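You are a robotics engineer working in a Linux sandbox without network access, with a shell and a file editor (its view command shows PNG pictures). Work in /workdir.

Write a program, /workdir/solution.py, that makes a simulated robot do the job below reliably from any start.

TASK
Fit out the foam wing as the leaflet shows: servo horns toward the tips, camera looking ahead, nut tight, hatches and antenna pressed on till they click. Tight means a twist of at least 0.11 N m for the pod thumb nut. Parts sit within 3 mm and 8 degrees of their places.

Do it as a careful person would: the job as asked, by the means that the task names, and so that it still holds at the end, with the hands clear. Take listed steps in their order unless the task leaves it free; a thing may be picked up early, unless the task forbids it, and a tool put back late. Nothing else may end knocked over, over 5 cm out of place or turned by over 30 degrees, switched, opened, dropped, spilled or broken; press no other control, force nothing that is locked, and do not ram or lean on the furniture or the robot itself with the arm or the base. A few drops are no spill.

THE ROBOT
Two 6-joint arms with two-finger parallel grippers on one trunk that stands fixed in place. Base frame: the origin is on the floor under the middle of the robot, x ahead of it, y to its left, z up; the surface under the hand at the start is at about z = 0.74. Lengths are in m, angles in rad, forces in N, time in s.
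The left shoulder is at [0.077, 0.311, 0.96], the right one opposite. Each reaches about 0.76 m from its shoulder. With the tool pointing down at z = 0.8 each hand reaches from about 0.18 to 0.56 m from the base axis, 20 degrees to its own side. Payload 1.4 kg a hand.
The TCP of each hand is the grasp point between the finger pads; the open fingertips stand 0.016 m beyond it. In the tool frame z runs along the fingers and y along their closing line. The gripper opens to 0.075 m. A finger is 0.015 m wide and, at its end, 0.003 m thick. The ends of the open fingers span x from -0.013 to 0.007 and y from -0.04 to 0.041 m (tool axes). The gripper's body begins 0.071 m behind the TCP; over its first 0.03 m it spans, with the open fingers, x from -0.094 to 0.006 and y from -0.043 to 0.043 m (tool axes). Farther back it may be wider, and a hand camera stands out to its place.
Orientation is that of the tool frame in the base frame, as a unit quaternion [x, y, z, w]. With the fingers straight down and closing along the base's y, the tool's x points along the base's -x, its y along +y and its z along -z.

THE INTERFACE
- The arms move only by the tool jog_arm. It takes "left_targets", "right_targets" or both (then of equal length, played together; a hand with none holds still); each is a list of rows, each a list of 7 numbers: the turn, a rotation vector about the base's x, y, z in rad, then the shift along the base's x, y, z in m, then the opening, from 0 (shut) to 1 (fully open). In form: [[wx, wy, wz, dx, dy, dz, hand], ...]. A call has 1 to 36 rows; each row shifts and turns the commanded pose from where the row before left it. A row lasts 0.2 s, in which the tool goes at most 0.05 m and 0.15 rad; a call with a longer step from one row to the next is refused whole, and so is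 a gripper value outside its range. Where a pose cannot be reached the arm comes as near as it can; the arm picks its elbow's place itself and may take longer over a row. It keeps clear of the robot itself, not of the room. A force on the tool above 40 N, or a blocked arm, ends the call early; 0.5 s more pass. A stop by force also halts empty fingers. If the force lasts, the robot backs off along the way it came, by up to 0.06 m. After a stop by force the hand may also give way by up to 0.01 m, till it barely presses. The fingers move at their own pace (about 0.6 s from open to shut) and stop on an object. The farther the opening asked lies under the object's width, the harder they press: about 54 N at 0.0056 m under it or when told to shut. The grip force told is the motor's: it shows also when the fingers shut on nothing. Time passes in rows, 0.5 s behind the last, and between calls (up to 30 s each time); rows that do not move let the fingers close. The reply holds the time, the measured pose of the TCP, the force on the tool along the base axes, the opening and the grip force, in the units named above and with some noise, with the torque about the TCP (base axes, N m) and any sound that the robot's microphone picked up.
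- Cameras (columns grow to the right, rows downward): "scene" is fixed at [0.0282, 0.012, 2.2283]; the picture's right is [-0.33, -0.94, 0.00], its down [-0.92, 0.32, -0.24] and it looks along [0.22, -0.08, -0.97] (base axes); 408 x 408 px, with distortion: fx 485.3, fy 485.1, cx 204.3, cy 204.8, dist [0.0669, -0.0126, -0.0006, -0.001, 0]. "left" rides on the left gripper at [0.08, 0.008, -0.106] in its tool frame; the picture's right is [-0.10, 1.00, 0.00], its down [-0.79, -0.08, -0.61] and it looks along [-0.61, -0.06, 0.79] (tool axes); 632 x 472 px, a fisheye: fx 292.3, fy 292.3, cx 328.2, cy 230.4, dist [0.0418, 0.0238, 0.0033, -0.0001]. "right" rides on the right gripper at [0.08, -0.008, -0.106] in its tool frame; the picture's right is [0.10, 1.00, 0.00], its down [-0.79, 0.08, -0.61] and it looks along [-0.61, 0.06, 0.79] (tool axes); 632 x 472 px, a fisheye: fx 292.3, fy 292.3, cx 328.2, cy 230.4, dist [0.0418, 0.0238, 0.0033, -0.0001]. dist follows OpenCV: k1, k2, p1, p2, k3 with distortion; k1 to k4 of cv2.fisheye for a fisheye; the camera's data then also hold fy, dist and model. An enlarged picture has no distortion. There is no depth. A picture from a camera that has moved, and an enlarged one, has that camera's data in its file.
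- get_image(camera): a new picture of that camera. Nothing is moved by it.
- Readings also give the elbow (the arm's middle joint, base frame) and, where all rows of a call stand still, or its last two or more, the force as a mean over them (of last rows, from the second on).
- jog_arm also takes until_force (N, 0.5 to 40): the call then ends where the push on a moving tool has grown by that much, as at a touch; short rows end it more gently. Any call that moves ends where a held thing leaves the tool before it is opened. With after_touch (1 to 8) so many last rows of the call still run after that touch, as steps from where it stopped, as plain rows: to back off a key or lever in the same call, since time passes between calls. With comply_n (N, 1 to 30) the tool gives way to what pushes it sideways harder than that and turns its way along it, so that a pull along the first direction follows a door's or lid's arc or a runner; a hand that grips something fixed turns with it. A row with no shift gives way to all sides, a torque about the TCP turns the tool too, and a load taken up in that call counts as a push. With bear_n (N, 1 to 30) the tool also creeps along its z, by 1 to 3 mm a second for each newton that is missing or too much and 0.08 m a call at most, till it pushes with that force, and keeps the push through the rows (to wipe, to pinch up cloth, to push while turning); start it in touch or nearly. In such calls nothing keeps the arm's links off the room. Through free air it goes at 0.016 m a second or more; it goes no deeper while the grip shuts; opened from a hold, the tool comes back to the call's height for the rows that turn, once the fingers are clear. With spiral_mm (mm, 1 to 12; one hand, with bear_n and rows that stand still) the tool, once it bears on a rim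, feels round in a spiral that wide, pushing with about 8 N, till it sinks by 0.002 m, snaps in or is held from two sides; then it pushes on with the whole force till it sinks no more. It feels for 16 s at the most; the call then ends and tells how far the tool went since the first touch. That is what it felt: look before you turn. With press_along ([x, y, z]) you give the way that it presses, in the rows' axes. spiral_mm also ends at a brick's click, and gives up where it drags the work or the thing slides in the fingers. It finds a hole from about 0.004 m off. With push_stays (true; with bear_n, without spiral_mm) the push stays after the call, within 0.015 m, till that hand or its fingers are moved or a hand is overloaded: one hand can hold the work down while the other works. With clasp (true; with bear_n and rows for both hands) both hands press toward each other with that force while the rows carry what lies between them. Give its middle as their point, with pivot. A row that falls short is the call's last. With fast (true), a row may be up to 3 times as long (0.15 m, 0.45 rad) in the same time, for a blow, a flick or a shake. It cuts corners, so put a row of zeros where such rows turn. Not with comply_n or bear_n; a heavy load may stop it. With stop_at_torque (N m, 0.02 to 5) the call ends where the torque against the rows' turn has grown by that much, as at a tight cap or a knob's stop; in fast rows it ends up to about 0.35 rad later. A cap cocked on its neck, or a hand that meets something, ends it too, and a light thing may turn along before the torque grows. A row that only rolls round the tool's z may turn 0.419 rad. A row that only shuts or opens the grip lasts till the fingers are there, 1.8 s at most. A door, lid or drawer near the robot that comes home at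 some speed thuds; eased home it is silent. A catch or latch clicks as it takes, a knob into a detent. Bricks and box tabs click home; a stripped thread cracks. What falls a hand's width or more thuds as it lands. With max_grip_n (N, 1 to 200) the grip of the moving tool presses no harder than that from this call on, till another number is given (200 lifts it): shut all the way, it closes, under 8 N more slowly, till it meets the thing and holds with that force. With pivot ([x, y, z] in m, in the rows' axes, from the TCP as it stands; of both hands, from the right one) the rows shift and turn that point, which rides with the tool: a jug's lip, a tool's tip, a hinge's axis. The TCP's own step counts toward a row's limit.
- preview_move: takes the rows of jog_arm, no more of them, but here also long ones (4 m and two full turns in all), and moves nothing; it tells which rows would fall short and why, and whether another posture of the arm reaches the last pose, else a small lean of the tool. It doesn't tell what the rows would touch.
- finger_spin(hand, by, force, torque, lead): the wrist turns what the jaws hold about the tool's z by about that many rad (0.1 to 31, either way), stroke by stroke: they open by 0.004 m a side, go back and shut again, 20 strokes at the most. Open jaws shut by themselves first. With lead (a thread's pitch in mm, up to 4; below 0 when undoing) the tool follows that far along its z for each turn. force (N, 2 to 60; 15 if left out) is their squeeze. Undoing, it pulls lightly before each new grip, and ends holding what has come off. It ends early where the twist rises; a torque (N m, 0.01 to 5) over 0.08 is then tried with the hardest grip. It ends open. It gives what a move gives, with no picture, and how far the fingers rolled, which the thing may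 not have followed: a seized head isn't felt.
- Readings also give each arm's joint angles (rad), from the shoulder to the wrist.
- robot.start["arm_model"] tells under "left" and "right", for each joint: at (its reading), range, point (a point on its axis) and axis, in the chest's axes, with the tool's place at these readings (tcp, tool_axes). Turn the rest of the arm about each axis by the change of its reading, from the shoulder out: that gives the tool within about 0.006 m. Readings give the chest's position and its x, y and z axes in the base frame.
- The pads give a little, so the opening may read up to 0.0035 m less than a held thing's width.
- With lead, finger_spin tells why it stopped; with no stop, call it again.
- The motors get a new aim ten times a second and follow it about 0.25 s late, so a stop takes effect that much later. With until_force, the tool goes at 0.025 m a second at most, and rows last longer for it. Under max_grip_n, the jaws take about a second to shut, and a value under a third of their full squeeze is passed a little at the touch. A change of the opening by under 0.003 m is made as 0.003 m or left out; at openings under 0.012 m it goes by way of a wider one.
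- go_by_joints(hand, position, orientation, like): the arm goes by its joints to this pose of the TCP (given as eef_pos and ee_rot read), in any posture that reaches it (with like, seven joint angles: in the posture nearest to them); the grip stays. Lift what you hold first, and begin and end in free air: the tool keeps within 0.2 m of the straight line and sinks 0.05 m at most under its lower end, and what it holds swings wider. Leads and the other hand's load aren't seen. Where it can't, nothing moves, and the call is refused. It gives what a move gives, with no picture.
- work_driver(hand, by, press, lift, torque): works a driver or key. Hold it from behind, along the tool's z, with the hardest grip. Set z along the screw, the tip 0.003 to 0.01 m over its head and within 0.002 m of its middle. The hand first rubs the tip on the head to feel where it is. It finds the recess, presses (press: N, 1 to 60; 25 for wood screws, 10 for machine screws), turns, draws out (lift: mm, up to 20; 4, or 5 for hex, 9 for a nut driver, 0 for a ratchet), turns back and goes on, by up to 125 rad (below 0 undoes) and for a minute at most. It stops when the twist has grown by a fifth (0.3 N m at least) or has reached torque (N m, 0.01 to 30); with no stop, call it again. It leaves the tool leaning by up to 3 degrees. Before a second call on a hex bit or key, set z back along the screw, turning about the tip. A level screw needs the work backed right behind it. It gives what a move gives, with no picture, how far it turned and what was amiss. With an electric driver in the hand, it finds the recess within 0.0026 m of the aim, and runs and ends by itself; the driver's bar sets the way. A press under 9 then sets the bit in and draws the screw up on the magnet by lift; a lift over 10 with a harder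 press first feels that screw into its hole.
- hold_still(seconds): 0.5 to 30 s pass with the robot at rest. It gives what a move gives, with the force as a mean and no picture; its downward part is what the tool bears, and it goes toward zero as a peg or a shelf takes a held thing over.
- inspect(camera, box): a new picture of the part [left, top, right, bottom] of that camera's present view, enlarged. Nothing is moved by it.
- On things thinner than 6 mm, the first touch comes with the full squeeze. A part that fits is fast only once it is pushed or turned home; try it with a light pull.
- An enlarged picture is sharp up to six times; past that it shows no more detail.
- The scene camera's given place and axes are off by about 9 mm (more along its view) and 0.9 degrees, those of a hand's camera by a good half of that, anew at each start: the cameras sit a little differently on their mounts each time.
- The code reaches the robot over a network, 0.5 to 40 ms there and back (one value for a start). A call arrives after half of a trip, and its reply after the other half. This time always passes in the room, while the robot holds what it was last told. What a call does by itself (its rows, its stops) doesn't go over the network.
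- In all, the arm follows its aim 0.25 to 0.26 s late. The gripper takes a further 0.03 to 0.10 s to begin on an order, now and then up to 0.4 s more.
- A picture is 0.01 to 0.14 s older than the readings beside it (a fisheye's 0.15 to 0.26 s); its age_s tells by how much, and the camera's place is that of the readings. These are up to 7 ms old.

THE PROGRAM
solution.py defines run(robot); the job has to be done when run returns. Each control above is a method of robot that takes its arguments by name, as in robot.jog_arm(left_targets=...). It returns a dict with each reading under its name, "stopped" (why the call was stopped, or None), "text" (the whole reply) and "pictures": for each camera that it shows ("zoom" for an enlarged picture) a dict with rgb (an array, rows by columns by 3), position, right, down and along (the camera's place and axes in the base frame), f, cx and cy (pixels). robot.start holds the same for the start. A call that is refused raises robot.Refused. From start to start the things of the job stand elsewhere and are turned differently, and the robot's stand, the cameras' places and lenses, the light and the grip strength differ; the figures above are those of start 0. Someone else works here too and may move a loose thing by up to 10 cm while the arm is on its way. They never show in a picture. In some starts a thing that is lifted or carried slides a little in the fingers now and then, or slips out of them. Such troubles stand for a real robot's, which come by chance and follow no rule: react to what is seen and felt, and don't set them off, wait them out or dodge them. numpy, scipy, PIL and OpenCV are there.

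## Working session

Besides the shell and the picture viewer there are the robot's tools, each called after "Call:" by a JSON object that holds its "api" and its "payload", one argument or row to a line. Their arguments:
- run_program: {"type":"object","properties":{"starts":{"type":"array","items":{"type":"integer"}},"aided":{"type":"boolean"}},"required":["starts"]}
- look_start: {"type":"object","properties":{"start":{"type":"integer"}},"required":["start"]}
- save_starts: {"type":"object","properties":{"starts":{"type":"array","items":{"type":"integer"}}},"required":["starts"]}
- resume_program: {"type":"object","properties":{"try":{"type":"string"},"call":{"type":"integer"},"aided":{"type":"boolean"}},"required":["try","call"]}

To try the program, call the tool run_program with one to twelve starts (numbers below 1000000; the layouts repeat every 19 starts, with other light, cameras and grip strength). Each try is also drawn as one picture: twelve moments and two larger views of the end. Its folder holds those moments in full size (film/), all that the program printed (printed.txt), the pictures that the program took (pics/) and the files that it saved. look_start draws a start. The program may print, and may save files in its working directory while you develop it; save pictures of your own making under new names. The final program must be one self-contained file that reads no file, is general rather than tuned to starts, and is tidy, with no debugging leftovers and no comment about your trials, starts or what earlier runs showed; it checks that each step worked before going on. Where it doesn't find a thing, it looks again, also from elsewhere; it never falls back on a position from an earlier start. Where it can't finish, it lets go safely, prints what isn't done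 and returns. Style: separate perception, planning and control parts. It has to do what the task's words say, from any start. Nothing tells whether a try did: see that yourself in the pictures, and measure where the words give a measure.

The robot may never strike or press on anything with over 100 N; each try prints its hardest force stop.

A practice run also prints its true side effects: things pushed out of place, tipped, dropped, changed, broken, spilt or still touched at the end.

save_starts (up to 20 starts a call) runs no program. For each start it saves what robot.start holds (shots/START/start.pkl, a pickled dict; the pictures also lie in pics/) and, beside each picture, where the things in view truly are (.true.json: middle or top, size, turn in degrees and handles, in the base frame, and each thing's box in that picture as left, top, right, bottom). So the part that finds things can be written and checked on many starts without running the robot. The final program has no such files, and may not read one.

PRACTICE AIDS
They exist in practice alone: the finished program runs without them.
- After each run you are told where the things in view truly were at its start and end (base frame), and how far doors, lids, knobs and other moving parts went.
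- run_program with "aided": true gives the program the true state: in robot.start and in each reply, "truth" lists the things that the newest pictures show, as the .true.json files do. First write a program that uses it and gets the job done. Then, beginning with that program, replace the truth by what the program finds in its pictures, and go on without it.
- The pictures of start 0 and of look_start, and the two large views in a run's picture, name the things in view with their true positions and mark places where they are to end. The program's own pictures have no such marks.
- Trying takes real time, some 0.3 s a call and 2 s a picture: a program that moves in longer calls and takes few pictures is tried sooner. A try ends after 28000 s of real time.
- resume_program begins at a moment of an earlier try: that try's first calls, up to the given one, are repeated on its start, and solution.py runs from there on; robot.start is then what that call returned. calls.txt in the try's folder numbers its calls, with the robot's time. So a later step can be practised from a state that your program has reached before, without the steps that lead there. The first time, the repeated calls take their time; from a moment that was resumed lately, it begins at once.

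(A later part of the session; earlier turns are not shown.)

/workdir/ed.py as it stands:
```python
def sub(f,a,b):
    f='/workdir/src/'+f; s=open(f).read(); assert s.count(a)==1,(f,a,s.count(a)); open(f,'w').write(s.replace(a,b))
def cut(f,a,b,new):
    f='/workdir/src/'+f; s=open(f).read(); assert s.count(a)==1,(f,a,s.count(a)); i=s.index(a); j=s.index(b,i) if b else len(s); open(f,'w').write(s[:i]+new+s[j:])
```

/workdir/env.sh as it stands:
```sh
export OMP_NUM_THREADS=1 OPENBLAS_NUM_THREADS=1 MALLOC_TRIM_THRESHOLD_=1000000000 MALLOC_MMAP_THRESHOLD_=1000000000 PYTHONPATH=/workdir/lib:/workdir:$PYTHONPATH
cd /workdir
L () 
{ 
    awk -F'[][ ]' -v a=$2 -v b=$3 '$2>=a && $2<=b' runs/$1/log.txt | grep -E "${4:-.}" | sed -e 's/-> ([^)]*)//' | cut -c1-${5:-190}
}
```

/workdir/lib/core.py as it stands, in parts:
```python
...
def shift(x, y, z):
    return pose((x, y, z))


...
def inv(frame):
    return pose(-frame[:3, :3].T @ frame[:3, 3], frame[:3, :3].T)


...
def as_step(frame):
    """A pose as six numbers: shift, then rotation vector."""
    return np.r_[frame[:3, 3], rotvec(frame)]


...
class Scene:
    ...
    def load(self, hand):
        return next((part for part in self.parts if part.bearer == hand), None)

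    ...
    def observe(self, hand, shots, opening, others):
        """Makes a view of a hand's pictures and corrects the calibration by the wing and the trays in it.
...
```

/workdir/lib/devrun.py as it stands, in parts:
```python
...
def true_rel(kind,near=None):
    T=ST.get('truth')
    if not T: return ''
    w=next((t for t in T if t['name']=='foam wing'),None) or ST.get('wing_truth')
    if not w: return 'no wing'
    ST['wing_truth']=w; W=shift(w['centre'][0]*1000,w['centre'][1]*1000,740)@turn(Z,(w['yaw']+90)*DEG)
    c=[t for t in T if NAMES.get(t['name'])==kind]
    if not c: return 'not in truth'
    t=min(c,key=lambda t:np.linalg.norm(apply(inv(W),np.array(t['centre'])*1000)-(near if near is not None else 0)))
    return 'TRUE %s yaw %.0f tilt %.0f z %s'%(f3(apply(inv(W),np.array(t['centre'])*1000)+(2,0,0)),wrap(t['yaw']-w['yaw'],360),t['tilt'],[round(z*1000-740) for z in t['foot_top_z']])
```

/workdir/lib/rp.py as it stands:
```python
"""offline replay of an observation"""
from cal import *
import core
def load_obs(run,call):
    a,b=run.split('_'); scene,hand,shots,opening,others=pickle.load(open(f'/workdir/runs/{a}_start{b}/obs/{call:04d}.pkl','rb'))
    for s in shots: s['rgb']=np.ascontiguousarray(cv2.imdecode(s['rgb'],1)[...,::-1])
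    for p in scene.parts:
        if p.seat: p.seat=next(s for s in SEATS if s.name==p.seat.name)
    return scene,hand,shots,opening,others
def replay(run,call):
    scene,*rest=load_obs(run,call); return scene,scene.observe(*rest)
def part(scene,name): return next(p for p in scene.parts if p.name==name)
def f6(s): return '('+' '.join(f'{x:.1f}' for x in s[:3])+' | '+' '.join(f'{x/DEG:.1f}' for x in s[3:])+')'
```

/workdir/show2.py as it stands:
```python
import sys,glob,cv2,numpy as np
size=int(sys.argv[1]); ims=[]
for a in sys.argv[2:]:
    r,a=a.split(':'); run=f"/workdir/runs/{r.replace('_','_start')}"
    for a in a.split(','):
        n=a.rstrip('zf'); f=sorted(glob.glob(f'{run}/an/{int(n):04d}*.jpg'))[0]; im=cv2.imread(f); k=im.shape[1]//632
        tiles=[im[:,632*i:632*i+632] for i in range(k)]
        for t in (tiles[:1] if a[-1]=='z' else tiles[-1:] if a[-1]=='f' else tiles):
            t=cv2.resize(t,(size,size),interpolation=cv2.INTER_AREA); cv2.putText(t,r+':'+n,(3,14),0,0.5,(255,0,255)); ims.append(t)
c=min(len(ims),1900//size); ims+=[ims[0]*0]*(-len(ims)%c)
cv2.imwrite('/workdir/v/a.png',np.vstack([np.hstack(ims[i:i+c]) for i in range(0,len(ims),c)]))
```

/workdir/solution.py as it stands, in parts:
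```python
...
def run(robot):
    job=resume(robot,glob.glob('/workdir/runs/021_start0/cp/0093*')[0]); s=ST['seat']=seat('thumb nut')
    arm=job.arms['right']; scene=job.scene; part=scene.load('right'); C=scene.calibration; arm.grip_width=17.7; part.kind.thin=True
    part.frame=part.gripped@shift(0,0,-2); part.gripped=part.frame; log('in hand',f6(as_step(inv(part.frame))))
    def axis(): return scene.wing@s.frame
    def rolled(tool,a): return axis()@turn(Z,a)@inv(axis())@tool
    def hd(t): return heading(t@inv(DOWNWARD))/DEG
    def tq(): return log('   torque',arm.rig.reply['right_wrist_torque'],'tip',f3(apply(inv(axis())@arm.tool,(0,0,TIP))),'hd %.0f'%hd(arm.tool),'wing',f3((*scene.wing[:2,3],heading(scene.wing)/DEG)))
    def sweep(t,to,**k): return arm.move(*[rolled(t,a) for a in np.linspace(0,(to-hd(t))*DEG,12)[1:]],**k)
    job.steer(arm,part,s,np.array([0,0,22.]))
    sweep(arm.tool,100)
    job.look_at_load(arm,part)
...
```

Call:
{"api": "resume_program", "payload": {
  "try": "021_start0",
  "call": 93,
  "aided": true
}}

```text
start 0: the program ran to its end; ended at 220 s after 53 calls; force stops 0; side effects: none; picture: runs/024_start0/film.png
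truly, at the start (base frame, m): foam wing middle [0.391, -0.112, 0.758], turned -89.0 degrees; carbon spar middle [0.407, -0.394, 0.75], turned -2.0 degrees; wing battery middle [0.314, 0.284, 0.756], turned -93.0 degrees; radio receiver middle [0.283, 0.213, 0.751], turned 99.0 degrees; autopilot module middle [0.394, 0.28, 0.752], turned -93.0 degrees; motor driver middle [0.335, 0.223, 0.751], turned -93.0 degrees; wing camera middle [0.449, 0.215, 0.757], turned -93.0 degrees; satellite receiver middle [0.391, 0.218, 0.752], turned -93.0 degrees; video transmitter middle [0.452, 0.277, 0.755], turned -93.0 degrees; servo middle [0.293, 0.171, 0.756], turned -93.0 degrees; servo middle [0.349, 0.168, 0.756], turned -93.0 degrees; wing fin middle [0.424, 0.167, 0.783], turned -93.0 degrees; wing fin middle [0.505, 0.162, 0.783], turned -93.0 degrees; motor pod middle [0.505, 0.244, 0.759], turned -93.0 degrees; nose hatch middle [0.335, -0.452, 0.753], turned -92.0 degrees; tail hatch middle [0.462, -0.457, 0.752], turned -92.0 degrees
truly, at the end (base frame, m): foam wing middle [0.399, -0.11, 0.758], turned -88.0 degrees; carbon spar middle [0.407, -0.394, 0.75], turned -2.0 degrees; wing battery middle [0.314, 0.284, 0.756], turned -93.0 degrees; radio receiver middle [0.283, 0.213, 0.751], turned 99.0 degrees; autopilot module middle [0.394, 0.28, 0.752], turned -93.0 degrees; motor driver middle [0.335, 0.223, 0.751], turned -93.0 degrees; wing camera middle [0.449, 0.215, 0.757], turned -93.0 degrees; satellite receiver middle [0.391, 0.218, 0.752], turned -93.0 degrees; video transmitter middle [0.452, 0.277, 0.755], turned -93.0 degrees; servo middle [0.293, 0.171, 0.756], turned -93.0 degrees; servo middle [0.348, 0.168, 0.756], turned -93.0 degrees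; wing fin middle [0.423, 0.167, 0.783], turned -93.0 degrees; wing fin middle [0.505, 0.162, 0.783], turned -93.0 degrees; motor pod middle [0.527, -0.107, 0.782], turned -87.0 degrees; nose hatch middle [0.335, -0.452, 0.753], turned -92.0 degrees; tail hatch middle [0.462, -0.457, 0.752], turned -92.0 degrees
```

```bash
cd /workdir; source env.sh; cut -c1-250 runs/024_start0/log.txt | sed -e 's/-> ([^)]*)//' -e 's/not in truth//' | grep -v "^\[[0-9]* [0-9]*s\] L " | head -90; ls runs/024_start0/an | tr '\n' ' '
```

```text
[93 0s] in hand (0.3 0.3 22.4 | -166.3 -68.9 -0.2)
[94 132s] R 2r (0.5 1.9 -14.6)  F (-0.5 0.3 0.2) w16.0 rel (1.4 0.7 22.1 | -0.1 -0.2 0.2)  
[95 137s] R 22r (5.6 1.0 2.1)  F (2.2 0.8 -1.0) w16.0 rel (-2.4 -2.3 17.0 | -0.1 0.3 -5.2)  
[97 137s] look R wing (-1.4 -2.6 -2.5 | -0.3 -0.2 -0.2) load 0.15 (-0.0 -0.0 0.0 | 0.0 0.0 0.0) rel (-3.8 -5.0 14.5 | -0.4 0.0 -5.4) 
[98 140s] R 4r (3.5 5.5 -0.5)  F (0.4 -0.1 0.6) w16.0 rel (1.0 -0.0 17.9 | 0.1 -0.3 -0.2)  
[100 140s] look R wing (0.2 -0.3 -0.0 | 0.0 -0.0 -0.0) load 0.11 (-0.0 -0.0 0.0 | 0.0 0.0 0.0) rel (1.2 -0.3 17.9 | 0.1 -0.3 -0.3) 
[101 142s] R 3r (-1.1 0.4 -8.9)  F (-0.1 0.6 -0.3) w16.0 rel (1.0 1.4 11.1 | 0.1 -0.4 -0.1)  
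[101 142s]    torque [-0.01, -0.03, -0.02] tip (1.1 0.9 17.5) hd 105 wing (381.6 -111.1 0.0)
[102 144s] R 3r (-0.9 -1.4 -6.1)  F (0.7 0.6 0.3) w16.0 rel (-1.1 0.6 3.7 | -0.0 -0.4 0.1)  
[102 144s]    torque [-0.02, 0.0, 0.01] tip (-1.0 0.1 10.0) hd 105 wing (381.6 -111.1 0.0)
[103 145s] R 3r (1.1 -0.6 -1.7)  F (0.0 -0.2 -0.1) w16.0 rel (-0.5 -0.7 2.7 | -0.0 -0.4 -0.1)  
[103 145s]    torque [-0.02, 0.0, -0.03] tip (-0.4 -1.2 9.0) hd 105 wing (381.6 -111.1 0.0)
[105 145s] look R wing (0.0 0.8 0.2 | 0.1 -0.0 0.1) load 0.09 (-0.0 -0.0 0.0 | 0.0 0.0 0.0) rel (-0.5 0.2 2.9 | 0.0 -0.4 0.0) 
[108 151s] look L wing (1.0 2.5 0.7 | -0.1 -0.1 0.2)
[109 158s] R 22r (-7.4 -3.4 -2.3)  F (-1.5 -0.2 1.5) w16.0 rel (2.3 1.4 -7.5 | 0.3 -0.0 5.5) {'bear_n': 3, 'stop_at_torque': 0.12} 
[109 158s]    torque [-0.03, 0.01, 0.0] tip (2.1 1.9 -1.2) hd -69 wing (382.1 -112.7 -0.0)
[111 158s] look R wing (0.9 2.1 2.3 | 0.3 -0.0 0.1) load 0.11 (-0.0 -0.0 0.0 | 0.0 0.0 0.0) rel (3.3 3.7 -5.3 | 0.6 -0.1 5.6) 
[112 160s] R 1r (0.0 0.0 0.0)  F (-1.1 -0.9 2.6) w25.9   
[112 160s]    torque [-0.03, 0.02, 0.01] tip (2.8 4.5 1.1) hd -70 wing (382.0 -112.9 -0.1)
[113 165s] R 23r (6.7 -6.2 11.6)  F (-2.5 -1.6 0.0) w25.9   
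[113 165s]    torque [0.01, -0.03, -0.03] tip (-1.3 -2.5 8.3) hd 100 wing (382.0 -112.9 -0.1)
[115 165s] look R wing (-1.1 -1.3 -1.6 | -0.4 0.0 -0.0)
[115 165s] NUT h 1.95 support 0.01
[116 167s] R 2r (2.5 2.9 -1.5)  F (0.0 0.2 0.7) w25.9   
[116 167s]    torque [-0.01, -0.01, -0.01] tip (0.7 -1.1 6.5) hd 100 wing (382.6 -111.9 -0.1)
[117 168s] R 1r (0.0 0.0 0.0)  F (-0.8 0.4 0.1) w0.0   
[117 168s]    torque [-0.02, 0.01, -0.02] tip (1.1 -1.5 6.6) hd 100 wing (382.6 -111.9 -0.1)
[118 173s] R 22r (-12.7 8.0 -0.1)  F (-0.8 -0.5 0.1) w0.0  {'stop_at_torque': 0.1} 
[118 173s]    torque [-0.01, -0.02, 0.04] tip (-1.9 1.5 6.2) hd -70 wing (382.6 -111.9 -0.1)
[119 174s] R 1r (0.0 0.0 0.0)  F (0.3 -0.7 -0.1) w25.9   
[119 174s]    torque [-0.02, 0.02, 0.0] tip (-0.4 1.7 6.2) hd -70 wing (382.6 -111.9 -0.1)
[120 179s] R 22r (11.0 -8.0 5.6)  F (-1.1 0.2 0.1) w25.9   
[120 179s]    torque [-0.01, -0.02, -0.04] tip (-2.1 -1.3 11.7) hd 100 wing (382.6 -111.9 -0.1)
[122 179s] look R wing (-0.9 0.2 0.2 | -0.0 0.0 -0.0)
[122 179s] NUT h -0.19 support 0.04
[123 182s] R 3r (3.2 0.3 -6.7)  F (-0.8 -0.1 0.1) w25.9   
[123 182s]    torque [0.01, 0.02, -0.04] tip (1.1 -0.2 5.3) hd 100 wing (383.5 -112.1 -0.1)
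[124 182s] R 1r (0.0 0.0 0.0)  F (-0.1 0.9 0.5) w0.0   
[124 182s]    torque [-0.03, -0.01, -0.01] tip (1.3 -1.2 6.9) hd 100 wing (383.5 -112.1 -0.1)
[125 187s] R 22r (-13.1 7.1 -0.1)  F (-0.7 0.7 -0.2) w0.0  {'stop_at_torque': 0.1} 
[125 187s]    torque [0.0, 0.01, 0.02] tip (-2.2 1.8 5.4) hd -70 wing (383.5 -112.1 -0.1)
[126 188s] R 1r (0.0 0.0 0.0)  F (-1.4 0.3 0.0) w25.9   
[126 188s]    torque [0.04, 0.01, 0.0] tip (-7.4 -0.4 6.0) hd -70 wing (383.5 -112.1 -0.1)
[127 193s] R 22r (17.6 -5.7 5.8)  F (-2.2 -0.5 0.3) w25.9   
[127 193s]    torque [0.0, 0.0, 0.0] tip (5.7 -0.0 10.6) hd 100 wing (383.5 -112.1 -0.1)
[129 193s] look R wing (-12.7 -3.9 -0.2 | -0.0 -0.0 -1.2)
[129 193s] NUT h -0.42 support 0.04
[130 196s] R 4r (6.7 3.2 -5.1)  F (0.0 -0.3 0.3) w25.9   
[130 196s]    torque [0.0, 0.0, -0.01] tip (-0.2 -0.3 6.5) hd 100 wing (396.0 -110.3 1.1)
[131 197s] R 1r (0.0 0.0 0.0)  F (0.4 0.7 0.2) w0.0   
[131 197s]    torque [0.0, -0.01, -0.01] tip (-0.1 -0.4 6.3) hd 100 wing (396.0 -110.3 1.1)
[132 202s] R 22r (-10.5 6.1 -0.0)  F (-2.4 -0.2 1.1) w0.0  {'stop_at_torque': 0.1} 
[132 202s]    torque [-0.01, -0.01, 0.02] tip (0.4 1.6 6.0) hd -70 wing (396.0 -110.3 1.1)
[133 203s] R 1r (0.0 0.0 0.0)  F (0.2 -0.6 -0.1) w25.9   
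[133 203s]    torque [0.0, 0.05, -0.01] tip (1.7 0.6 6.5) hd -70 wing (396.0 -110.3 1.1)
[134 208s] R 22r (9.1 -6.7 5.3)  F (1.9 0.2 -0.3) w25.9   
[134 208s]    torque [0.01, 0.0, 0.01] tip (-1.5 1.5 10.8) hd 100 wing (396.0 -110.3 1.1)
[136 208s] look R wing (-0.6 -0.5 0.1 | -0.0 0.0 0.0)
[136 208s] NUT h -0.14 support 0.04
[137 210s] R 3r (2.4 -1.9 -5.7)  F (1.1 1.0 -1.1) w25.9   
[137 210s]    torque [0.0, -0.01, 0.01] tip (0.6 -2.0 6.5) hd 100 wing (396.6 -109.8 1.1)
[138 211s] R 1r (0.0 0.0 0.0)  F (-0.1 0.3 0.2) w1.9   
[138 211s]    torque [0.0, 0.02, 0.02] tip (0.2 -1.7 4.6) hd 100 wing (396.6 -109.8 1.1)
[139 213s] R 22r (-11.3 8.6 -0.1)  F (2.3 -0.3 0.6) w0.0  {'stop_at_torque': 0.1} stopped in row 8 (right hand): the held thing left the tool; the commanded pose is now the measured one
[139 213s]    torque [0.0, 0.0, 0.01] tip (0.4 -1.5 6.6) hd 45 wing (396.6 -109.8 1.1)
[141 213s] look R wing (-0.8 -0.8 0.2 | -0.1 0.1 0.3)
[141 213s]    torque [0.0, 0.0, 0.01] tip (-0.4 -2.3 6.8) hd 45 wing (397.5 -108.6 0.9)
[142 216s] R 1r (0.0 0.0 0.0)  F (0.0 0.5 -1.0) w25.9   
[143 217s] R 3r (-0.2 -0.1 30.2)  F (-0.5 0.1 0.3) w25.9   
[146 220s] look L wing (1.0 1.1 0.4 | 0.0 -0.1 -0.2)
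0097.jpg 0100.jpg 0105.jpg 0108.jpg 0111.jpg 0115.jpg 0122.jpg 0129.jpg 0136.jpg 0141.jpg 0146.jpg 
```

```bash
cd /workdir; source env.sh; python3 show2.py 380 024_0:100z,105z,108z,111z,115z; grep -E "^\[(8[0-9]|9[0-3]) " runs/021_start0/log.txt | cut -c1-200
```

```text
[80 113s] R 4r (-0.4 -0.2 45.2) -> (515.3 -114.8 834.4) F (-0.5 -0.8 -0.4) w25.9   
[82 113s] look R wing (-0.2 0.1 -0.0 | 0.0 0.0 -0.1)
[82 113s] SEAT motor pod h -0.6 lean 0.4 0.79 (0.4 0.1 -0.8) TRUE (129.0 1.0 42.0) yaw 1 tilt 0 z [27, 57]
[82 113s] ===== thumb nut real 219s cpu 42s mem 247
[82 113s] plan 1.7s thumb nut thumb nut 1.1 right tilt 0 head -124 open 28 short 0.0 > right tilt 0 head -30 open 23 short 5.2 tip (1.0 0.0 6.2) w 18.6
[83 120s] R 16r (-274.4 -463.6 -21.3) -> (242.7 -572.3 816.5) F (0.1 -1.4 0.1) w25.9   
[85 120s] look R NO WING (2.1 -1.2 -0.7 | 0.2 -0.7 -0.2)
[85 120s] locate 0.5s nut True 0.59 (-1.5 -0.2 -2.3 | -0.0 0.0 2.7) up 1.00 oriented True
[86 123s] R 3r (-11.8 2.0 -43.3) -> (233.8 -570.7 775.8) F (-0.2 0.4 0.3) w25.9   
[87 124s] R 3r (-0.8 0.5 -12.9) -> (232.5 -569.6 762.9) F (-0.5 1.6 1.7) w25.9   
[88 125s] R 2r (0.5 -0.6 -6.0) -> (232.6 -570.2 757.6) F (-0.6 -0.1 1.2) w25.9   
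[89 126s] R 1r (0.0 0.0 0.0) -> (232.2 -570.3 757.5) F (0.1 0.2 1.8) w16.0   
[90 127s] R 4r (-0.1 0.3 45.6) -> (232.5 -567.3 798.5) F (-0.5 -0.1 -0.5) w16.0   
[91 131s] R 15r (254.1 462.3 23.9) -> (488.4 -113.8 826.8) F (-1.9 -0.6 0.6) w16.0 rel (-1.4 -1.3 36.0 | -0.4 -0.2 0.4)  
[93 131s] look R wing (0.6 0.4 2.4 | 0.2 0.2 -0.0) load 0.57 (3.0 0.7 0.7 | 0.0 -0.7 -0.0) rel (-0.9 2.0 37.7 | -0.8 -0.2 0.4) not in truth
[93 131s] ===== over thumb nut real 252s cpu 47s mem 247
```

View /workdir/v/a.png

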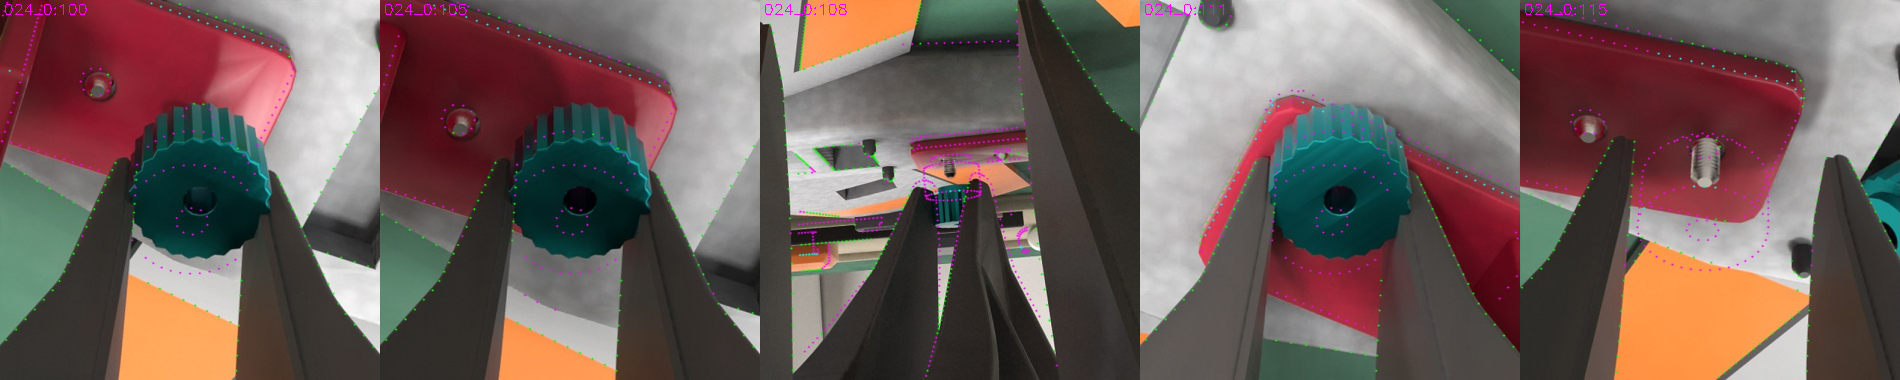

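```bash
cd /workdir; source env.sh; sed -i -e 's/; part.kind.thin=True//' -e 's/part.frame=part.gripped@shift(0,0,-2); part.gripped=part.frame;/part.frame=shift(5,0,-4)@part.gripped; part.gripped=part.frame;/' solution.py; python3 - <<'EOF'
from rp import *
scene,hand,shots,opening,others=load_obs('024_0',100); p=scene.load('right'); g=p.gripped@shift(0,0,2)
for d in ((5,0,-4),(4,0,-5),(6,0,-3)):
    p.frame=p.gripped=shift(*d)@g; p.score=0.5
    for k in range(3):
        scene.observe(hand,shots,opening,others); print(d,'%.2f'%p.score,f6(as_step(p.frame@inv(g))),p.frame[:3,3].round(1))
EOF
```

```text
(5, 0, -4) 0.56 (6.9 0.2 -3.6 | -0.1 0.2 0.0) [ 6.4  0.2 16.7]
(5, 0, -4) 0.54 (7.0 0.1 -3.8 | -0.1 0.5 0.0) [ 6.6  0.2 16.5]
(5, 0, -4) 0.56 (7.0 0.1 -3.9 | -0.1 0.5 0.0) [ 6.7  0.2 16.4]
(4, 0, -5) 0.59 (6.8 0.2 -3.6 | -0.1 0.4 0.0) [ 6.4  0.2 16.8]
(4, 0, -5) 0.58 (6.9 0.1 -3.8 | -0.1 0.6 0.0) [ 6.6  0.2 16.5]
(4, 0, -5) 0.56 (7.0 0.1 -3.9 | -0.1 0.7 0.0) [ 6.7  0.2 16.4]
(6, 0, -3) 0.55 (6.8 0.2 -3.5 | -0.1 0.2 0.0) [ 6.3  0.2 16.9]
(6, 0, -3) 0.58 (6.9 0.2 -3.8 | -0.1 0.5 0.0) [ 6.5  0.2 16.6]
(6, 0, -3) 0.58 (7.0 0.1 -3.9 | -0.1 0.5 0.0) [ 6.6  0.2 16.5]
```

```bash
cd /workdir; source env.sh; sed -i -e 's/shift(5,0,-4)@part.gripped/shift(6.8,0,-3.7)@part.gripped/' solution.py; sed -n 110,270p src/e_search.py
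```

```text
    """A rough pose of a tray on one side of the wing from its outline, with a score up to 1."""
    x, y = pattern_grid(200)
    inset = np.minimum(TRAY.high[0] - np.abs(x), TRAY.high[1] - np.abs(y))
    features, shown = top_view(view, TABLE + RIM)
    shown &= side * apply(inv(wing), table_grid(TABLE, CELL))[..., 1] > 0
    evidence = (colour_match(features, "tray") - colour_match(features, "table")) * shown
    pattern = balanced((inset > 0) & (inset < 20), (inset < 0) & (inset > -20)) / 2
    return best_placement([evidence], [pattern], np.arange(-90, 90, 5) * DEG)


def search_leaflet(view, wing):
    """The pose of the leaflet's foot, which is looked for behind the wing, with a score up to 1."""
    x, y = pattern_grid(260)
    card, before = (x > 0) & (x < 30) & (np.abs(y) < 200), (x < 0) & (x > -30) & (np.abs(y) < 230)
    beside = (x > 0) & (x < 30) & (np.abs(np.abs(y) - 240) < 15)
    features, shown = top_view(view, TABLE)
    behind = apply(inv(wing), table_grid(TABLE, CELL))[..., 0] > 150
    evidence = (1 - 2 * colour_match(features, "table")) * shown * behind
    return best_placement([evidence], [balanced(card, before | beside) / 2], heading(wing) + np.arange(-30, 31, 3) * DEG)


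def table_outline(top):
    """A mask over a top view: the hull of the table top that shows in it."""
    features, shown = top
    bare = cv2.morphologyEx(((colour_match(features, "table") > 0.7) & shown).astype(np.uint8), cv2.MORPH_OPEN, np.ones((9, 9)))
    if bare.any():
        cv2.fillConvexPoly(bare, cv2.convexHull(cv2.findNonZero(bare)), 1)
    return bare > 0


def colour_spots(top, cell, kind, favour, count):
    """Places (x, y) in a top view that have about as much of a kind's colour as that part would show.
    `favour` is a map of where the part is to be expected."""
    features, shown = top
    match = (colour_match(features, kind.colour) * shown).astype(np.float32)
    radius = max(0.3 * kind.spot_size[1], 3) / cell
    strength = cv2.GaussianBlur(match, (0, 0), radius) - cv2.GaussianBlur(match, (0, 0), 3 * radius)
    if kind.spot_size[2] > 5 * kind.spot_size[1]:
        strength = cv2.GaussianBlur(np.maximum(strength, 0), (0, 0), kind.spot_size[2] / 5 / cell) * 8
    peaks = np.argwhere((strength > 0.04) & (strength >= cv2.dilate(strength, None, iterations=int(2 * radius) + 1)))
    peaks = peaks[np.argsort(-(strength * favour)[tuple(peaks.T)])[:count]]
    return peaks * cell + (WORK_AREA[0], WORK_AREA[2])


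class Patch:
    """A small picture around a line of sight, in which a part's silhouette is tried in many poses."""

    def __init__(self, view, kind, point, slack):
        self.kind, self.eye = kind, view.camera[:3, 3]
        radius = np.linalg.norm(kind.shape.corners - kind.spot, axis=1).max()
        self.cell = min(kind.shape.extent / 14, 2.5)
        self.half, self.slack = int(1.12 * radius / self.cell) + 3, int(slack / self.cell) + 1
        self.across = unit(np.cross(point - self.eye, view.camera[:3, 1]))
        self.upward = unit(np.cross(point - self.eye, self.across))
        steps = np.arange(-self.half - self.slack, self.half + self.slack + 1) * self.cell
        self.points = point + steps[:, None, None] * self.upward + steps[:, None] * self.across
        colours, shown = view.colours(self.points, 1.0)
        features = colour_features(colours)
        self.colours = np.array([solid.colour for solid in kind.shape.solids] + [""])
        self.matches = {colour: (colour_match(features, colour) * shown).astype(np.float32) for colour in self.colours[:-1]}
        self.rays = unit(self.points[self.slack:-self.slack, self.slack:-self.slack] - self.eye)

    def scores(self, frame):
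        """For each shift of the silhouette, how well the colours in it fit and those around it do not."""
        back = inv(frame)
        rays = self.rays.reshape(-1, 3) @ back[:3, :3].T
        painted = self.colours[self.kind.shape.paint(apply(back, self.eye), rays)].reshape(self.rays.shape[:2])
        inside = (painted != "").astype(np.uint8)
        near = cv2.dilate(inside, None)
        total, weights = 0, 1e-6
        for colour, match in self.matches.items():
            mine = (painted == colour).astype(np.uint8)
            around = cv2.dilate(mine, None, iterations=3) > np.where(inside, cv2.dilate(mine, None), near)
            if mine.sum() > 2 and around.any():
                weight = math.sqrt(mine.sum())
                total = total + weight * cv2.matchTemplate(match, balanced(mine, around), cv2.TM_CCORR)
                weights += weight
        return total / weights + np.zeros((2 * self.slack + 1,) * 2)

    def best_shift(self, frame):
        """The best score, and the pose slid along the table to where it is reached."""
        scores = self.scores(frame)
        row, column = np.unravel_index(scores.argmax(), scores.shape)
        centre = apply(frame, self.kind.spot)
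        ray = centre + self.cell * ((row - self.slack) * self.upward + (column - self.slack) * self.across) - self.eye
        return scores[row, column], shift(*(self.eye + ray * (centre[2] - self.eye[2]) / ray[2] - centre)) @ frame


def colour_score(view, kind, frame):
    return Patch(view, kind, apply(frame, kind.spot), 0).scores(frame).max()


def poses_near(view, kind, point, floor, down, slack):
    """Poses of a part near a line of sight with `down` pointing down, best first, each with its colour score."""
    eye, height = view.camera[:3, 3], apply(kind.resting(down, 0, 0, 0, floor), kind.spot)[2]
    spot = eye + (point - eye) * (height - eye[2]) / (point[2] - eye[2])
    patch = Patch(view, kind, spot, slack)
    period = 2 * np.pi / (kind.turns if abs(down[2]) > 0.99 else 1)
    angles = np.linspace(0, period, math.ceil(period * patch.half / 4.5), endpoint=False)
    tried = [patch.best_shift(kind.resting(down, angle, *spot[:2], floor)) for angle in angles]
    peaks = [this for number, this in enumerate(tried)
             if this[0] >= max(tried[number - 1][0], tried[(number + 1) % len(tried)][0])]
    return sorted(peaks, key=lambda entry: -entry[0])


def resting_doubt(kind, frame, slide, spin, lift, lean):
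    """The covariance of a lying part's pose: in mm and degrees along the table, then off it."""
    carry = adjoint(inv(frame) @ shift(*apply(frame, kind.centre)))
    return carry @ spread((slide, slide, lift), (lean, lean, spin)) @ carry.T


def levelled(kind, frame):
    """A lying part's pose without the leans that are too slight to be told from none."""
    up, half = frame[2, :3].copy(), (kind.shape.high - kind.shape.low) / 2
    up[np.abs(up) < np.maximum(0.05, np.minimum(1 / np.maximum(half, half[np.abs(up).argmax()]), 0.2))] = 0
    return frame @ shift(*kind.shape.middle) @ turn(np.cross(unit(up), frame[2, :3])) @ shift(*-kind.shape.middle)


def settle_on_edges(view, kind, frame, blockers=()):
    """Fits a part near a resting pose, letting it lean only where the edges ask for that.
    Gives how likely it is that the part is there, from 0 to 1, and its pose."""
    reach = np.clip(np.linalg.norm(view.camera[:3, 3] - frame[:3, 3]) / 300, 0.6, 1.2) * np.array([4, 2, 1.2])
    fit = view.fit(kind.shape, frame, resting_doubt(kind, frame, 4, 8, 1.5, 1), reach, blockers)
    if 0.25 < fit.support < 0.72:
        leaning = view.fit(kind.shape, fit.frame, resting_doubt(kind, fit.frame, 4, 8, 4, 10), np.r_[reach[0], reach], blockers)
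        fit = leaning if leaning.support > fit.support + 0.07 else fit
    return max(colour_score(view, kind, fit.frame), 0) ** 0.5 * fit.support, levelled(kind, fit.frame)


CERTAIN, SURE, LIKELY = 0.66, 0.56, 0.42      # scores of a part that has been seen
PRINT = 0.12                                    # the least contrast of lettering


def identify(view, kind, point, floor, slack, thorough=False):
    """The likeliest pose of a part near a line of sight, as settle_on_edges gives it."""
    best = (0.0, None)
    for down in kind.rests:
        for colour, frame in poses_near(view, kind, point, floor, down, slack)[:2]:
            edge_on = kind.thin and kind.turns == 1 and abs(unit(view.camera[:3, 3] - point) @ frame[:3, 1]) < 0.2
            if colour > 0.25 and not edge_on:
                score, frame = settle_on_edges(view, kind, frame)
                best = max(best, (score * (1 if down[2] < -0.99 else 0.88), frame), key=lambda entry: entry[0])
        if best[0] > (0.85 if thorough else SURE):
            break
    return best


def lettering_contrast(view, kind, frame):
    """How strongly print shows where a part in this pose has its lettering, or None if that is out of sight."""
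    a, b = kind.lettering
    x, y = np.meshgrid(np.arange(-a, a, 0.4), np.arange(-b, b, 0.4))
    points = apply(frame, np.stack([x, y, np.full_like(x, kind.shape.high[2])], -1))
    colours, shown = view.colours(points)
    if unit(view.camera[:3, 3] - points.mean((0, 1))) @ frame[:3, 2] < 0.3 or shown.mean() < 0.7:
        return None
    brightness = np.log(colours + 10)
    detail = np.abs(brightness - cv2.GaussianBlur(brightness, (0, 0), 4)).max(-1)
    return float(np.percentile(detail[shown], 75))
```

Call:
{"api": "resume_program", "payload": {
  "try": "021_start0",
  "call": 93,
  "aided": true
}}

```text
start 0: the program ran to its end; ended at 338 s after 109 calls; force stops 0; side effects: none; picture: runs/025_start0/film.png
truly, at the start (base frame, m): foam wing middle [0.391, -0.112, 0.758], turned -89.0 degrees; carbon spar middle [0.407, -0.394, 0.75], turned -2.0 degrees; wing battery middle [0.314, 0.284, 0.756], turned -93.0 degrees; radio receiver middle [0.283, 0.213, 0.751], turned 99.0 degrees; autopilot module middle [0.394, 0.28, 0.752], turned -93.0 degrees; motor driver middle [0.335, 0.223, 0.751], turned -93.0 degrees; wing camera middle [0.449, 0.215, 0.757], turned -93.0 degrees; satellite receiver middle [0.391, 0.218, 0.752], turned -93.0 degrees; video transmitter middle [0.452, 0.277, 0.755], turned -93.0 degrees; servo middle [0.293, 0.171, 0.756], turned -93.0 degrees; servo middle [0.349, 0.168, 0.756], turned -93.0 degrees; wing fin middle [0.424, 0.167, 0.783], turned -93.0 degrees; wing fin middle [0.505, 0.162, 0.783], turned -93.0 degrees; motor pod middle [0.505, 0.244, 0.759], turned -93.0 degrees; nose hatch middle [0.335, -0.452, 0.753], turned -92.0 degrees; tail hatch middle [0.462, -0.457, 0.752],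 turned -92.0 degrees
truly, at the end (base frame, m): foam wing middle [0.41, -0.053, 0.758], turned -125.0 degrees; carbon spar middle [0.407, -0.394, 0.75], turned -2.0 degrees; wing battery middle [0.314, 0.284, 0.756], turned -93.0 degrees; radio receiver middle [0.283, 0.213, 0.751], turned 99.0 degrees; autopilot module middle [0.394, 0.28, 0.752], turned -93.0 degrees; motor driver middle [0.335, 0.223, 0.751], turned -93.0 degrees; wing camera middle [0.449, 0.215, 0.757], turned -93.0 degrees; satellite receiver middle [0.391, 0.218, 0.752], turned -93.0 degrees; video transmitter middle [0.452, 0.277, 0.755], turned -93.0 degrees; servo middle [0.293, 0.171, 0.756], turned -93.0 degrees; servo middle [0.348, 0.168, 0.756], turned -93.0 degrees; wing fin middle [0.423, 0.167, 0.783], turned -93.0 degrees; wing fin middle [0.505, 0.162, 0.783], turned -93.0 degrees; motor pod middle [0.514, -0.127, 0.782], turned -126.0 degrees; nose hatch middle [0.335, -0.452, 0.753], turned -92.0 degrees; tail hatch middle [0.462, -0.457, 0.752], turned -92.0 degrees
```

```bash
cd /workdir; source env.sh; cut -c1-270 runs/025_start0/log.txt | sed -e 's/-> ([^)]*)//' -e 's/not in truth//' | grep -v "^\[[0-9]* [0-9]*s\] L " | sed -n '7,22p'; grep -E -A1 "NUT|stop_at" runs/025_start0/log.txt | sed -e 's/-> ([^)]*)//' | grep -E "NUT|torque \[|stopped" | cut -c1-260 | tail -32; tail -6 runs/025_start0/log.txt | cut -c1-200; ls runs/025_start0/an | tr '\n' ' '
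```

```text
[101 145s] R 3r (-0.1 -1.4 -6.8)  F (-0.7 0.3 -0.2) w16.0 rel (1.0 1.8 12.4 | -0.2 -0.6 0.3)  
[101 145s]    torque [-0.02, -0.02, -0.02] tip (-0.7 8.3 12.8) hd 105 wing (381.5 -111.0 0.0)
[102 146s] R 3r (-0.8 -1.8 -7.4)  F (2.7 2.3 1.7) w16.0 rel (-1.5 0.1 4.7 | -0.2 -0.5 0.6)  
[102 146s]    torque [-0.22, 0.28, 0.0] tip (-3.1 6.6 5.1) hd 106 wing (381.5 -111.0 0.0)
[103 148s] R 3r (1.5 -0.1 -2.8)  F (-0.2 -0.7 1.9) w16.0 rel (-2.0 -1.1 3.6 | -0.4 -0.1 0.6)  
[103 148s]    torque [-0.03, -0.01, -0.03] tip (-3.7 5.4 4.0) hd 106 wing (381.5 -111.0 0.0)
[105 148s] look R wing (1.0 0.9 0.6 | 0.1 -0.0 0.4) load 0.52 (-0.3 0.1 0.4 | -0.1 0.7 -0.0) rel (-1.1 -0.0 3.9 | -1.0 -0.2 1.0) 
[108 154s] look L wing (1.7 2.3 0.8 | -0.1 -0.1 0.4)
[109 158s] R 22r (-3.2 -15.2 -2.3)  F (1.4 0.7 1.3) w16.0 rel (1.1 -0.3 4.2 | -0.9 0.3 -0.5) {'bear_n': 3, 'stop_at_torque': 0.12} stopped in row 10 (right hand): the torque grew by the amount asked; the commanded pose is now the measured one
[109 158s]    torque [0.05, -0.04, 0.02] tip (5.9 4.2 4.9) hd 44 wing (381.7 -112.3 -0.1)
[111 158s] look R wing (-1.7 0.9 0.2 | -0.2 -0.1 4.7) load 0.56 (0.2 -0.1 -0.4 | -0.0 0.2 0.0) rel (-0.3 -0.1 4.8 | -1.2 0.3 4.2) 
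[112 161s] R 1r (0.0 0.0 0.0)  F (-0.2 0.7 -0.2) w25.9   
[112 161s]    torque [0.0, -0.03, 0.0] tip (3.9 5.3 4.8) hd 45 wing (382.9 -105.0 -4.4)
[113 163s] R 9r (-0.7 -6.1 6.4)  F (-1.9 -1.3 0.0) w25.9   
[113 163s]    torque [0.0, -0.03, -0.03] tip (0.3 -1.9 12.9) hd 100 wing (382.9 -105.0 -4.4)
[115 163s] look R wing (-0.5 2.3 0.4 | 0.0 0.1 0.7)
[109 158s] R 22r (-3.2 -15.2 -2.3)  F (1.4 0.7 1.3) w16.0 rel (1.1 -0.3 4.2 | -0.9 0.3 -0.5) {'bear_n': 3, 'stop_at_torque': 0.12} stopped in row 10 (right hand): the torque grew by the amount asked; the commanded pose is now the measured one
[109 158s]    torque [0.05, -0.04, 0.02] tip (5.9 4.2 4.9) hd 44 wing (381.7 -112.3 -0.1)
[115 163s] NUT h 4.38 support 0.53
[118 172s]    torque [-0.05, -0.07, 0.0] tip (-1.6 -0.4 5.0) hd -69 wing (383.6 -104.1 -5.4)
[122 179s] NUT h 4.11 support 0.54
[125 187s]    torque [-0.04, 0.04, 0.03] tip (-0.0 -1.9 8.5) hd -70 wing (383.1 -96.2 -9.5)
[129 193s] NUT h 3.77 support 0.56
[132 202s]    torque [0.0, 0.02, 0.02] tip (0.0 -3.2 6.5) hd -70 wing (384.0 -94.7 -10.1)
[136 207s] NUT h 3.42 support 0.56
[139 216s]    torque [0.06, -0.13, 0.03] tip (0.2 -2.9 6.9) hd -70 wing (383.9 -93.2 -10.7)
[143 222s] NUT h 3.12 support 0.56
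[146 230s]    torque [-0.01, 0.01, 0.0] tip (2.0 -3.6 5.9) hd -70 wing (384.2 -90.0 -12.3)
[150 236s] NUT h 2.82 support 0.54
[153 245s]    torque [0.03, -0.07, 0.03] tip (2.5 -3.2 5.8) hd -70 wing (386.9 -82.8 -16.8)
[157 251s] NUT h 2.50 support 0.53
[160 260s]    torque [-0.06, -0.08, 0.0] tip (3.0 -0.5 5.8) hd -70 wing (389.3 -78.6 -19.0)
[164 266s] NUT h 2.21 support 0.51
[167 274s]    torque [0.05, -0.09, -0.01] tip (0.3 1.6 6.1) hd -70 wing (397.9 -61.8 -27.8)
[171 280s] NUT h 1.91 support 0.51
[174 289s]    torque [-0.08, 0.01, 0.04] tip (0.8 -1.2 5.9) hd -70 wing (403.4 -53.9 -32.1)
[178 295s] NUT h 1.58 support 0.51
[181 303s]    torque [-0.01, 0.05, 0.01] tip (-0.1 -1.8 6.2) hd -70 wing (408.2 -49.3 -35.4)
[185 309s] NUT h 1.35 support 0.51
[188 318s]    torque [0.01, -0.09, 0.03] tip (0.6 -2.9 5.5) hd -70 wing (408.2 -50.1 -35.2)
[192 324s] NUT h 0.92 support 0.48
[195 332s]    torque [0.0, 0.12, 0.0] tip (1.2 -2.4 6.0) hd -70 wing (408.2 -50.6 -35.5)
[197 332s] look R wing (-0.1 2.1 -0.1 | -0.0 0.4 -0.2)
[197 332s]    torque [0.0, 0.12, 0.0] tip (1.0 -0.3 5.9) hd -70 wing (407.3 -51.1 -35.6)
[198 334s] R 1r (0.0 0.0 0.0) -> (494.3 -111.0 791.6) F (0.1 0.1 -0.1) w26.2   
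[199 336s] R 3r (-0.2 -0.1 30.1) -> (492.9 -111.1 815.5) F (-1.6 -1.1 -0.2) w26.2   
[200 338s] L 3r (-1.3 -5.2 45.2) -> (497.1 79.5 845.7) F (0.8 -0.8 0.2) w33.9   
[202 338s] look L wing (-1.7 -0.9 -0.5 | -0.1 0.1 -0.0)
0097.jpg 0100.jpg 0105.jpg 0108.jpg 0111.jpg 0115.jpg 0122.jpg 0129.jpg 0136.jpg 0143.jpg 0150.jpg 0157.jpg 0164.jpg 0171.jpg 0178.jpg 0185.jpg 0192.jpg 0197.jpg 0202.jpg 
```

```bash
cd /workdir; source env.sh
sed -n 85,160p src/h_arm.py; cat t6.py; cat lib/ed.py
```

```text
def leaning(out, angle):
    """The direction that leans from upright toward `out` by an angle."""
    return np.sin(angle)[..., None] * out + np.cos(angle)[..., None] * Z


LINK_RADIUS = 48.0


@functools.lru_cache(maxsize=64)
def hand_spheres(opening):
    """Rows of (x, y, z, radius) in the tool's frame that cover the fingers, the gripper and its camera."""
    sections, rows = np.array(FINGER_SECTIONS)[::-1].T, []
    for z in (16, 14.5, 12, 9, 5, 0, -5, -12, -20, -30, -42, -55):
        back, inner, outer = (np.interp(z, sections[0], column) for column in sections[1:])
        for x in np.linspace(back, 4 if z == TIP else 5.6, math.ceil((5.6 - back) / (3.5 if z >= 5 else 9)) + 1):
            rows += [(x, sign * (opening / 2 + y), z, 0) for y in (inner, outer) for sign in (1, -1)]
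    rows += [(x, y, -82, 22) for x in (-78, -44, -10) for y in (-44, -15, 15, 44)]
    rows += [(-44, 0, z, 42) for z in (-125, -160)] + [(88, 0, -116, 30), (45, 0, -128, 22), (10, 0, -135, 22)]
    return np.array(rows)


def carried(tools, points):
    """Points of the tool's frame in the base frame, for a stack of poses."""
    return points @ np.swapaxes(tools[..., :3, :3], -1, -2) + tools[..., None, :3, 3]


def arm_obstacles(kinematics, tool, opening):
    """An arm as a list of (shape, pose)."""
    links = kinematics.links(tool)
    centres = [*links, *np.linspace(kinematics.base, links[0], 4, endpoint=False)]
    return [(fingers(round(opening)), tool), (HAND_BACK, tool)] + [(LINK, shift(*centre)) for centre in centres]


HAND_BACK = Shape([box(-82, -6, -38, 38, -200, -101, "black"), box(-6, 112, -24, 24, -150, -92, "black")], spacing=1000)
LINK = Shape([lathe([(44, -72), (75, -31), (75, 31), (44, 72)], "black", sides=8)], spacing=1000)


class Obstacles:
    """The table and some shapes on or over it."""

    def __init__(self, things):
        self.things = list(things)

    def plus(self, things):
        return Obstacles(self.things + list(things))

    def room(self, centres, radii, enough):
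        """For each set of spheres in a stack, the least gap to anything, up to `enough`."""
        points, radii = centres.reshape(-1, 3), np.broadcast_to(radii, centres.shape[:-1]).ravel()
        room = np.minimum(points[:, 2] - radii - TABLE, enough)
        low, high = points - (radii + enough)[:, None], points + (radii + enough)[:, None]
        lowest, highest = low.min(0), high.max(0)
        for shape, frame in self.things:
            corners = apply(frame, shape.corners)
            if np.any(corners.min(0) > highest) or np.any(corners.max(0) < lowest):
                continue
            near = np.flatnonzero(low[:, 2] < corners[:, 2].max())
            near = near[np.all((low[near] < corners.max(0)) & (high[near] > corners.min(0)), 1)]
            local = apply(inv(frame), points[near])
            for solid in shape.solids:
                outside = np.maximum(solid.low - local, local - solid.high).max(1)
                close = np.flatnonzero(outside - radii[near] < room[near])
                distance = np.maximum((local[close] @ solid.normals.T - solid.offsets).max(1), outside[close])
                room[near[close]] = np.minimum(room[near[close]], distance - radii[near[close]])
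        return room.reshape(centres.shape[:-1]).min(-1)

    def room_for_arm(self, kinematics, tools, opening, enough, load=None):
        """The same for an arm in a stack of poses; `load` is the (shape, pose in the tool) of what it holds."""
        spheres = hand_spheres(round(opening, 1))
        if load:
            spheres = np.vstack([spheres, np.pad(apply(load[1], load[0].skin), ((0, 0), (0, 1)))])
        centres = np.concatenate([carried(tools, spheres[:, :3]), kinematics.links(tools)], -2)
        return self.room(centres, np.r_[spheres[:, 3], [LINK_RADIUS] * 6], enough)


from truthscene import *
import time
def tl(h): return '%.0f'%(np.arccos(-h.tool[2,2])/DEG)
for i in map(int,sys.argv[1:]):
    S=truth_scene(i); P=Planner(S); out=[]; t0=time.time(); done=[]
    for seat in SEATS:
        parts=[p for p in S.parts if p.name==seat.kind and not p.seat and p.bearer]
        if not parts: out.append(seat.name[:8]+' absent'); continue
        msg=seat.name.replace('left ','L').replace('right ','R')[:6]+':'
        for leg in range(3):
            c,part=min(((P.plan(p,seat),p) for p in parts),key=lambda e:e[0].cost); parts=[part]
            if not c.take: msg+='NONE'; break
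            msg+=f"{c.take.hand[0].upper()}{tl(c.take)}/{tl(c.leave)}" + (f"s{c.leave.short:.0f}" if c.leave.short else '')
            if c.seat is seat: msg+=f'({c.cost:.1f})'; break
            msg+='}' if c.seat else '>'; S.lay(part,c.leave.frame); part.seat=c.seat
        part.bearer,part.frame,part.seat='wing',seat.frame,seat; out.append(msg)
    print(i,'%.0fs'%(time.time()-t0),' '.join(out),flush=True)cat: lib/ed.py: No such file or directory
```

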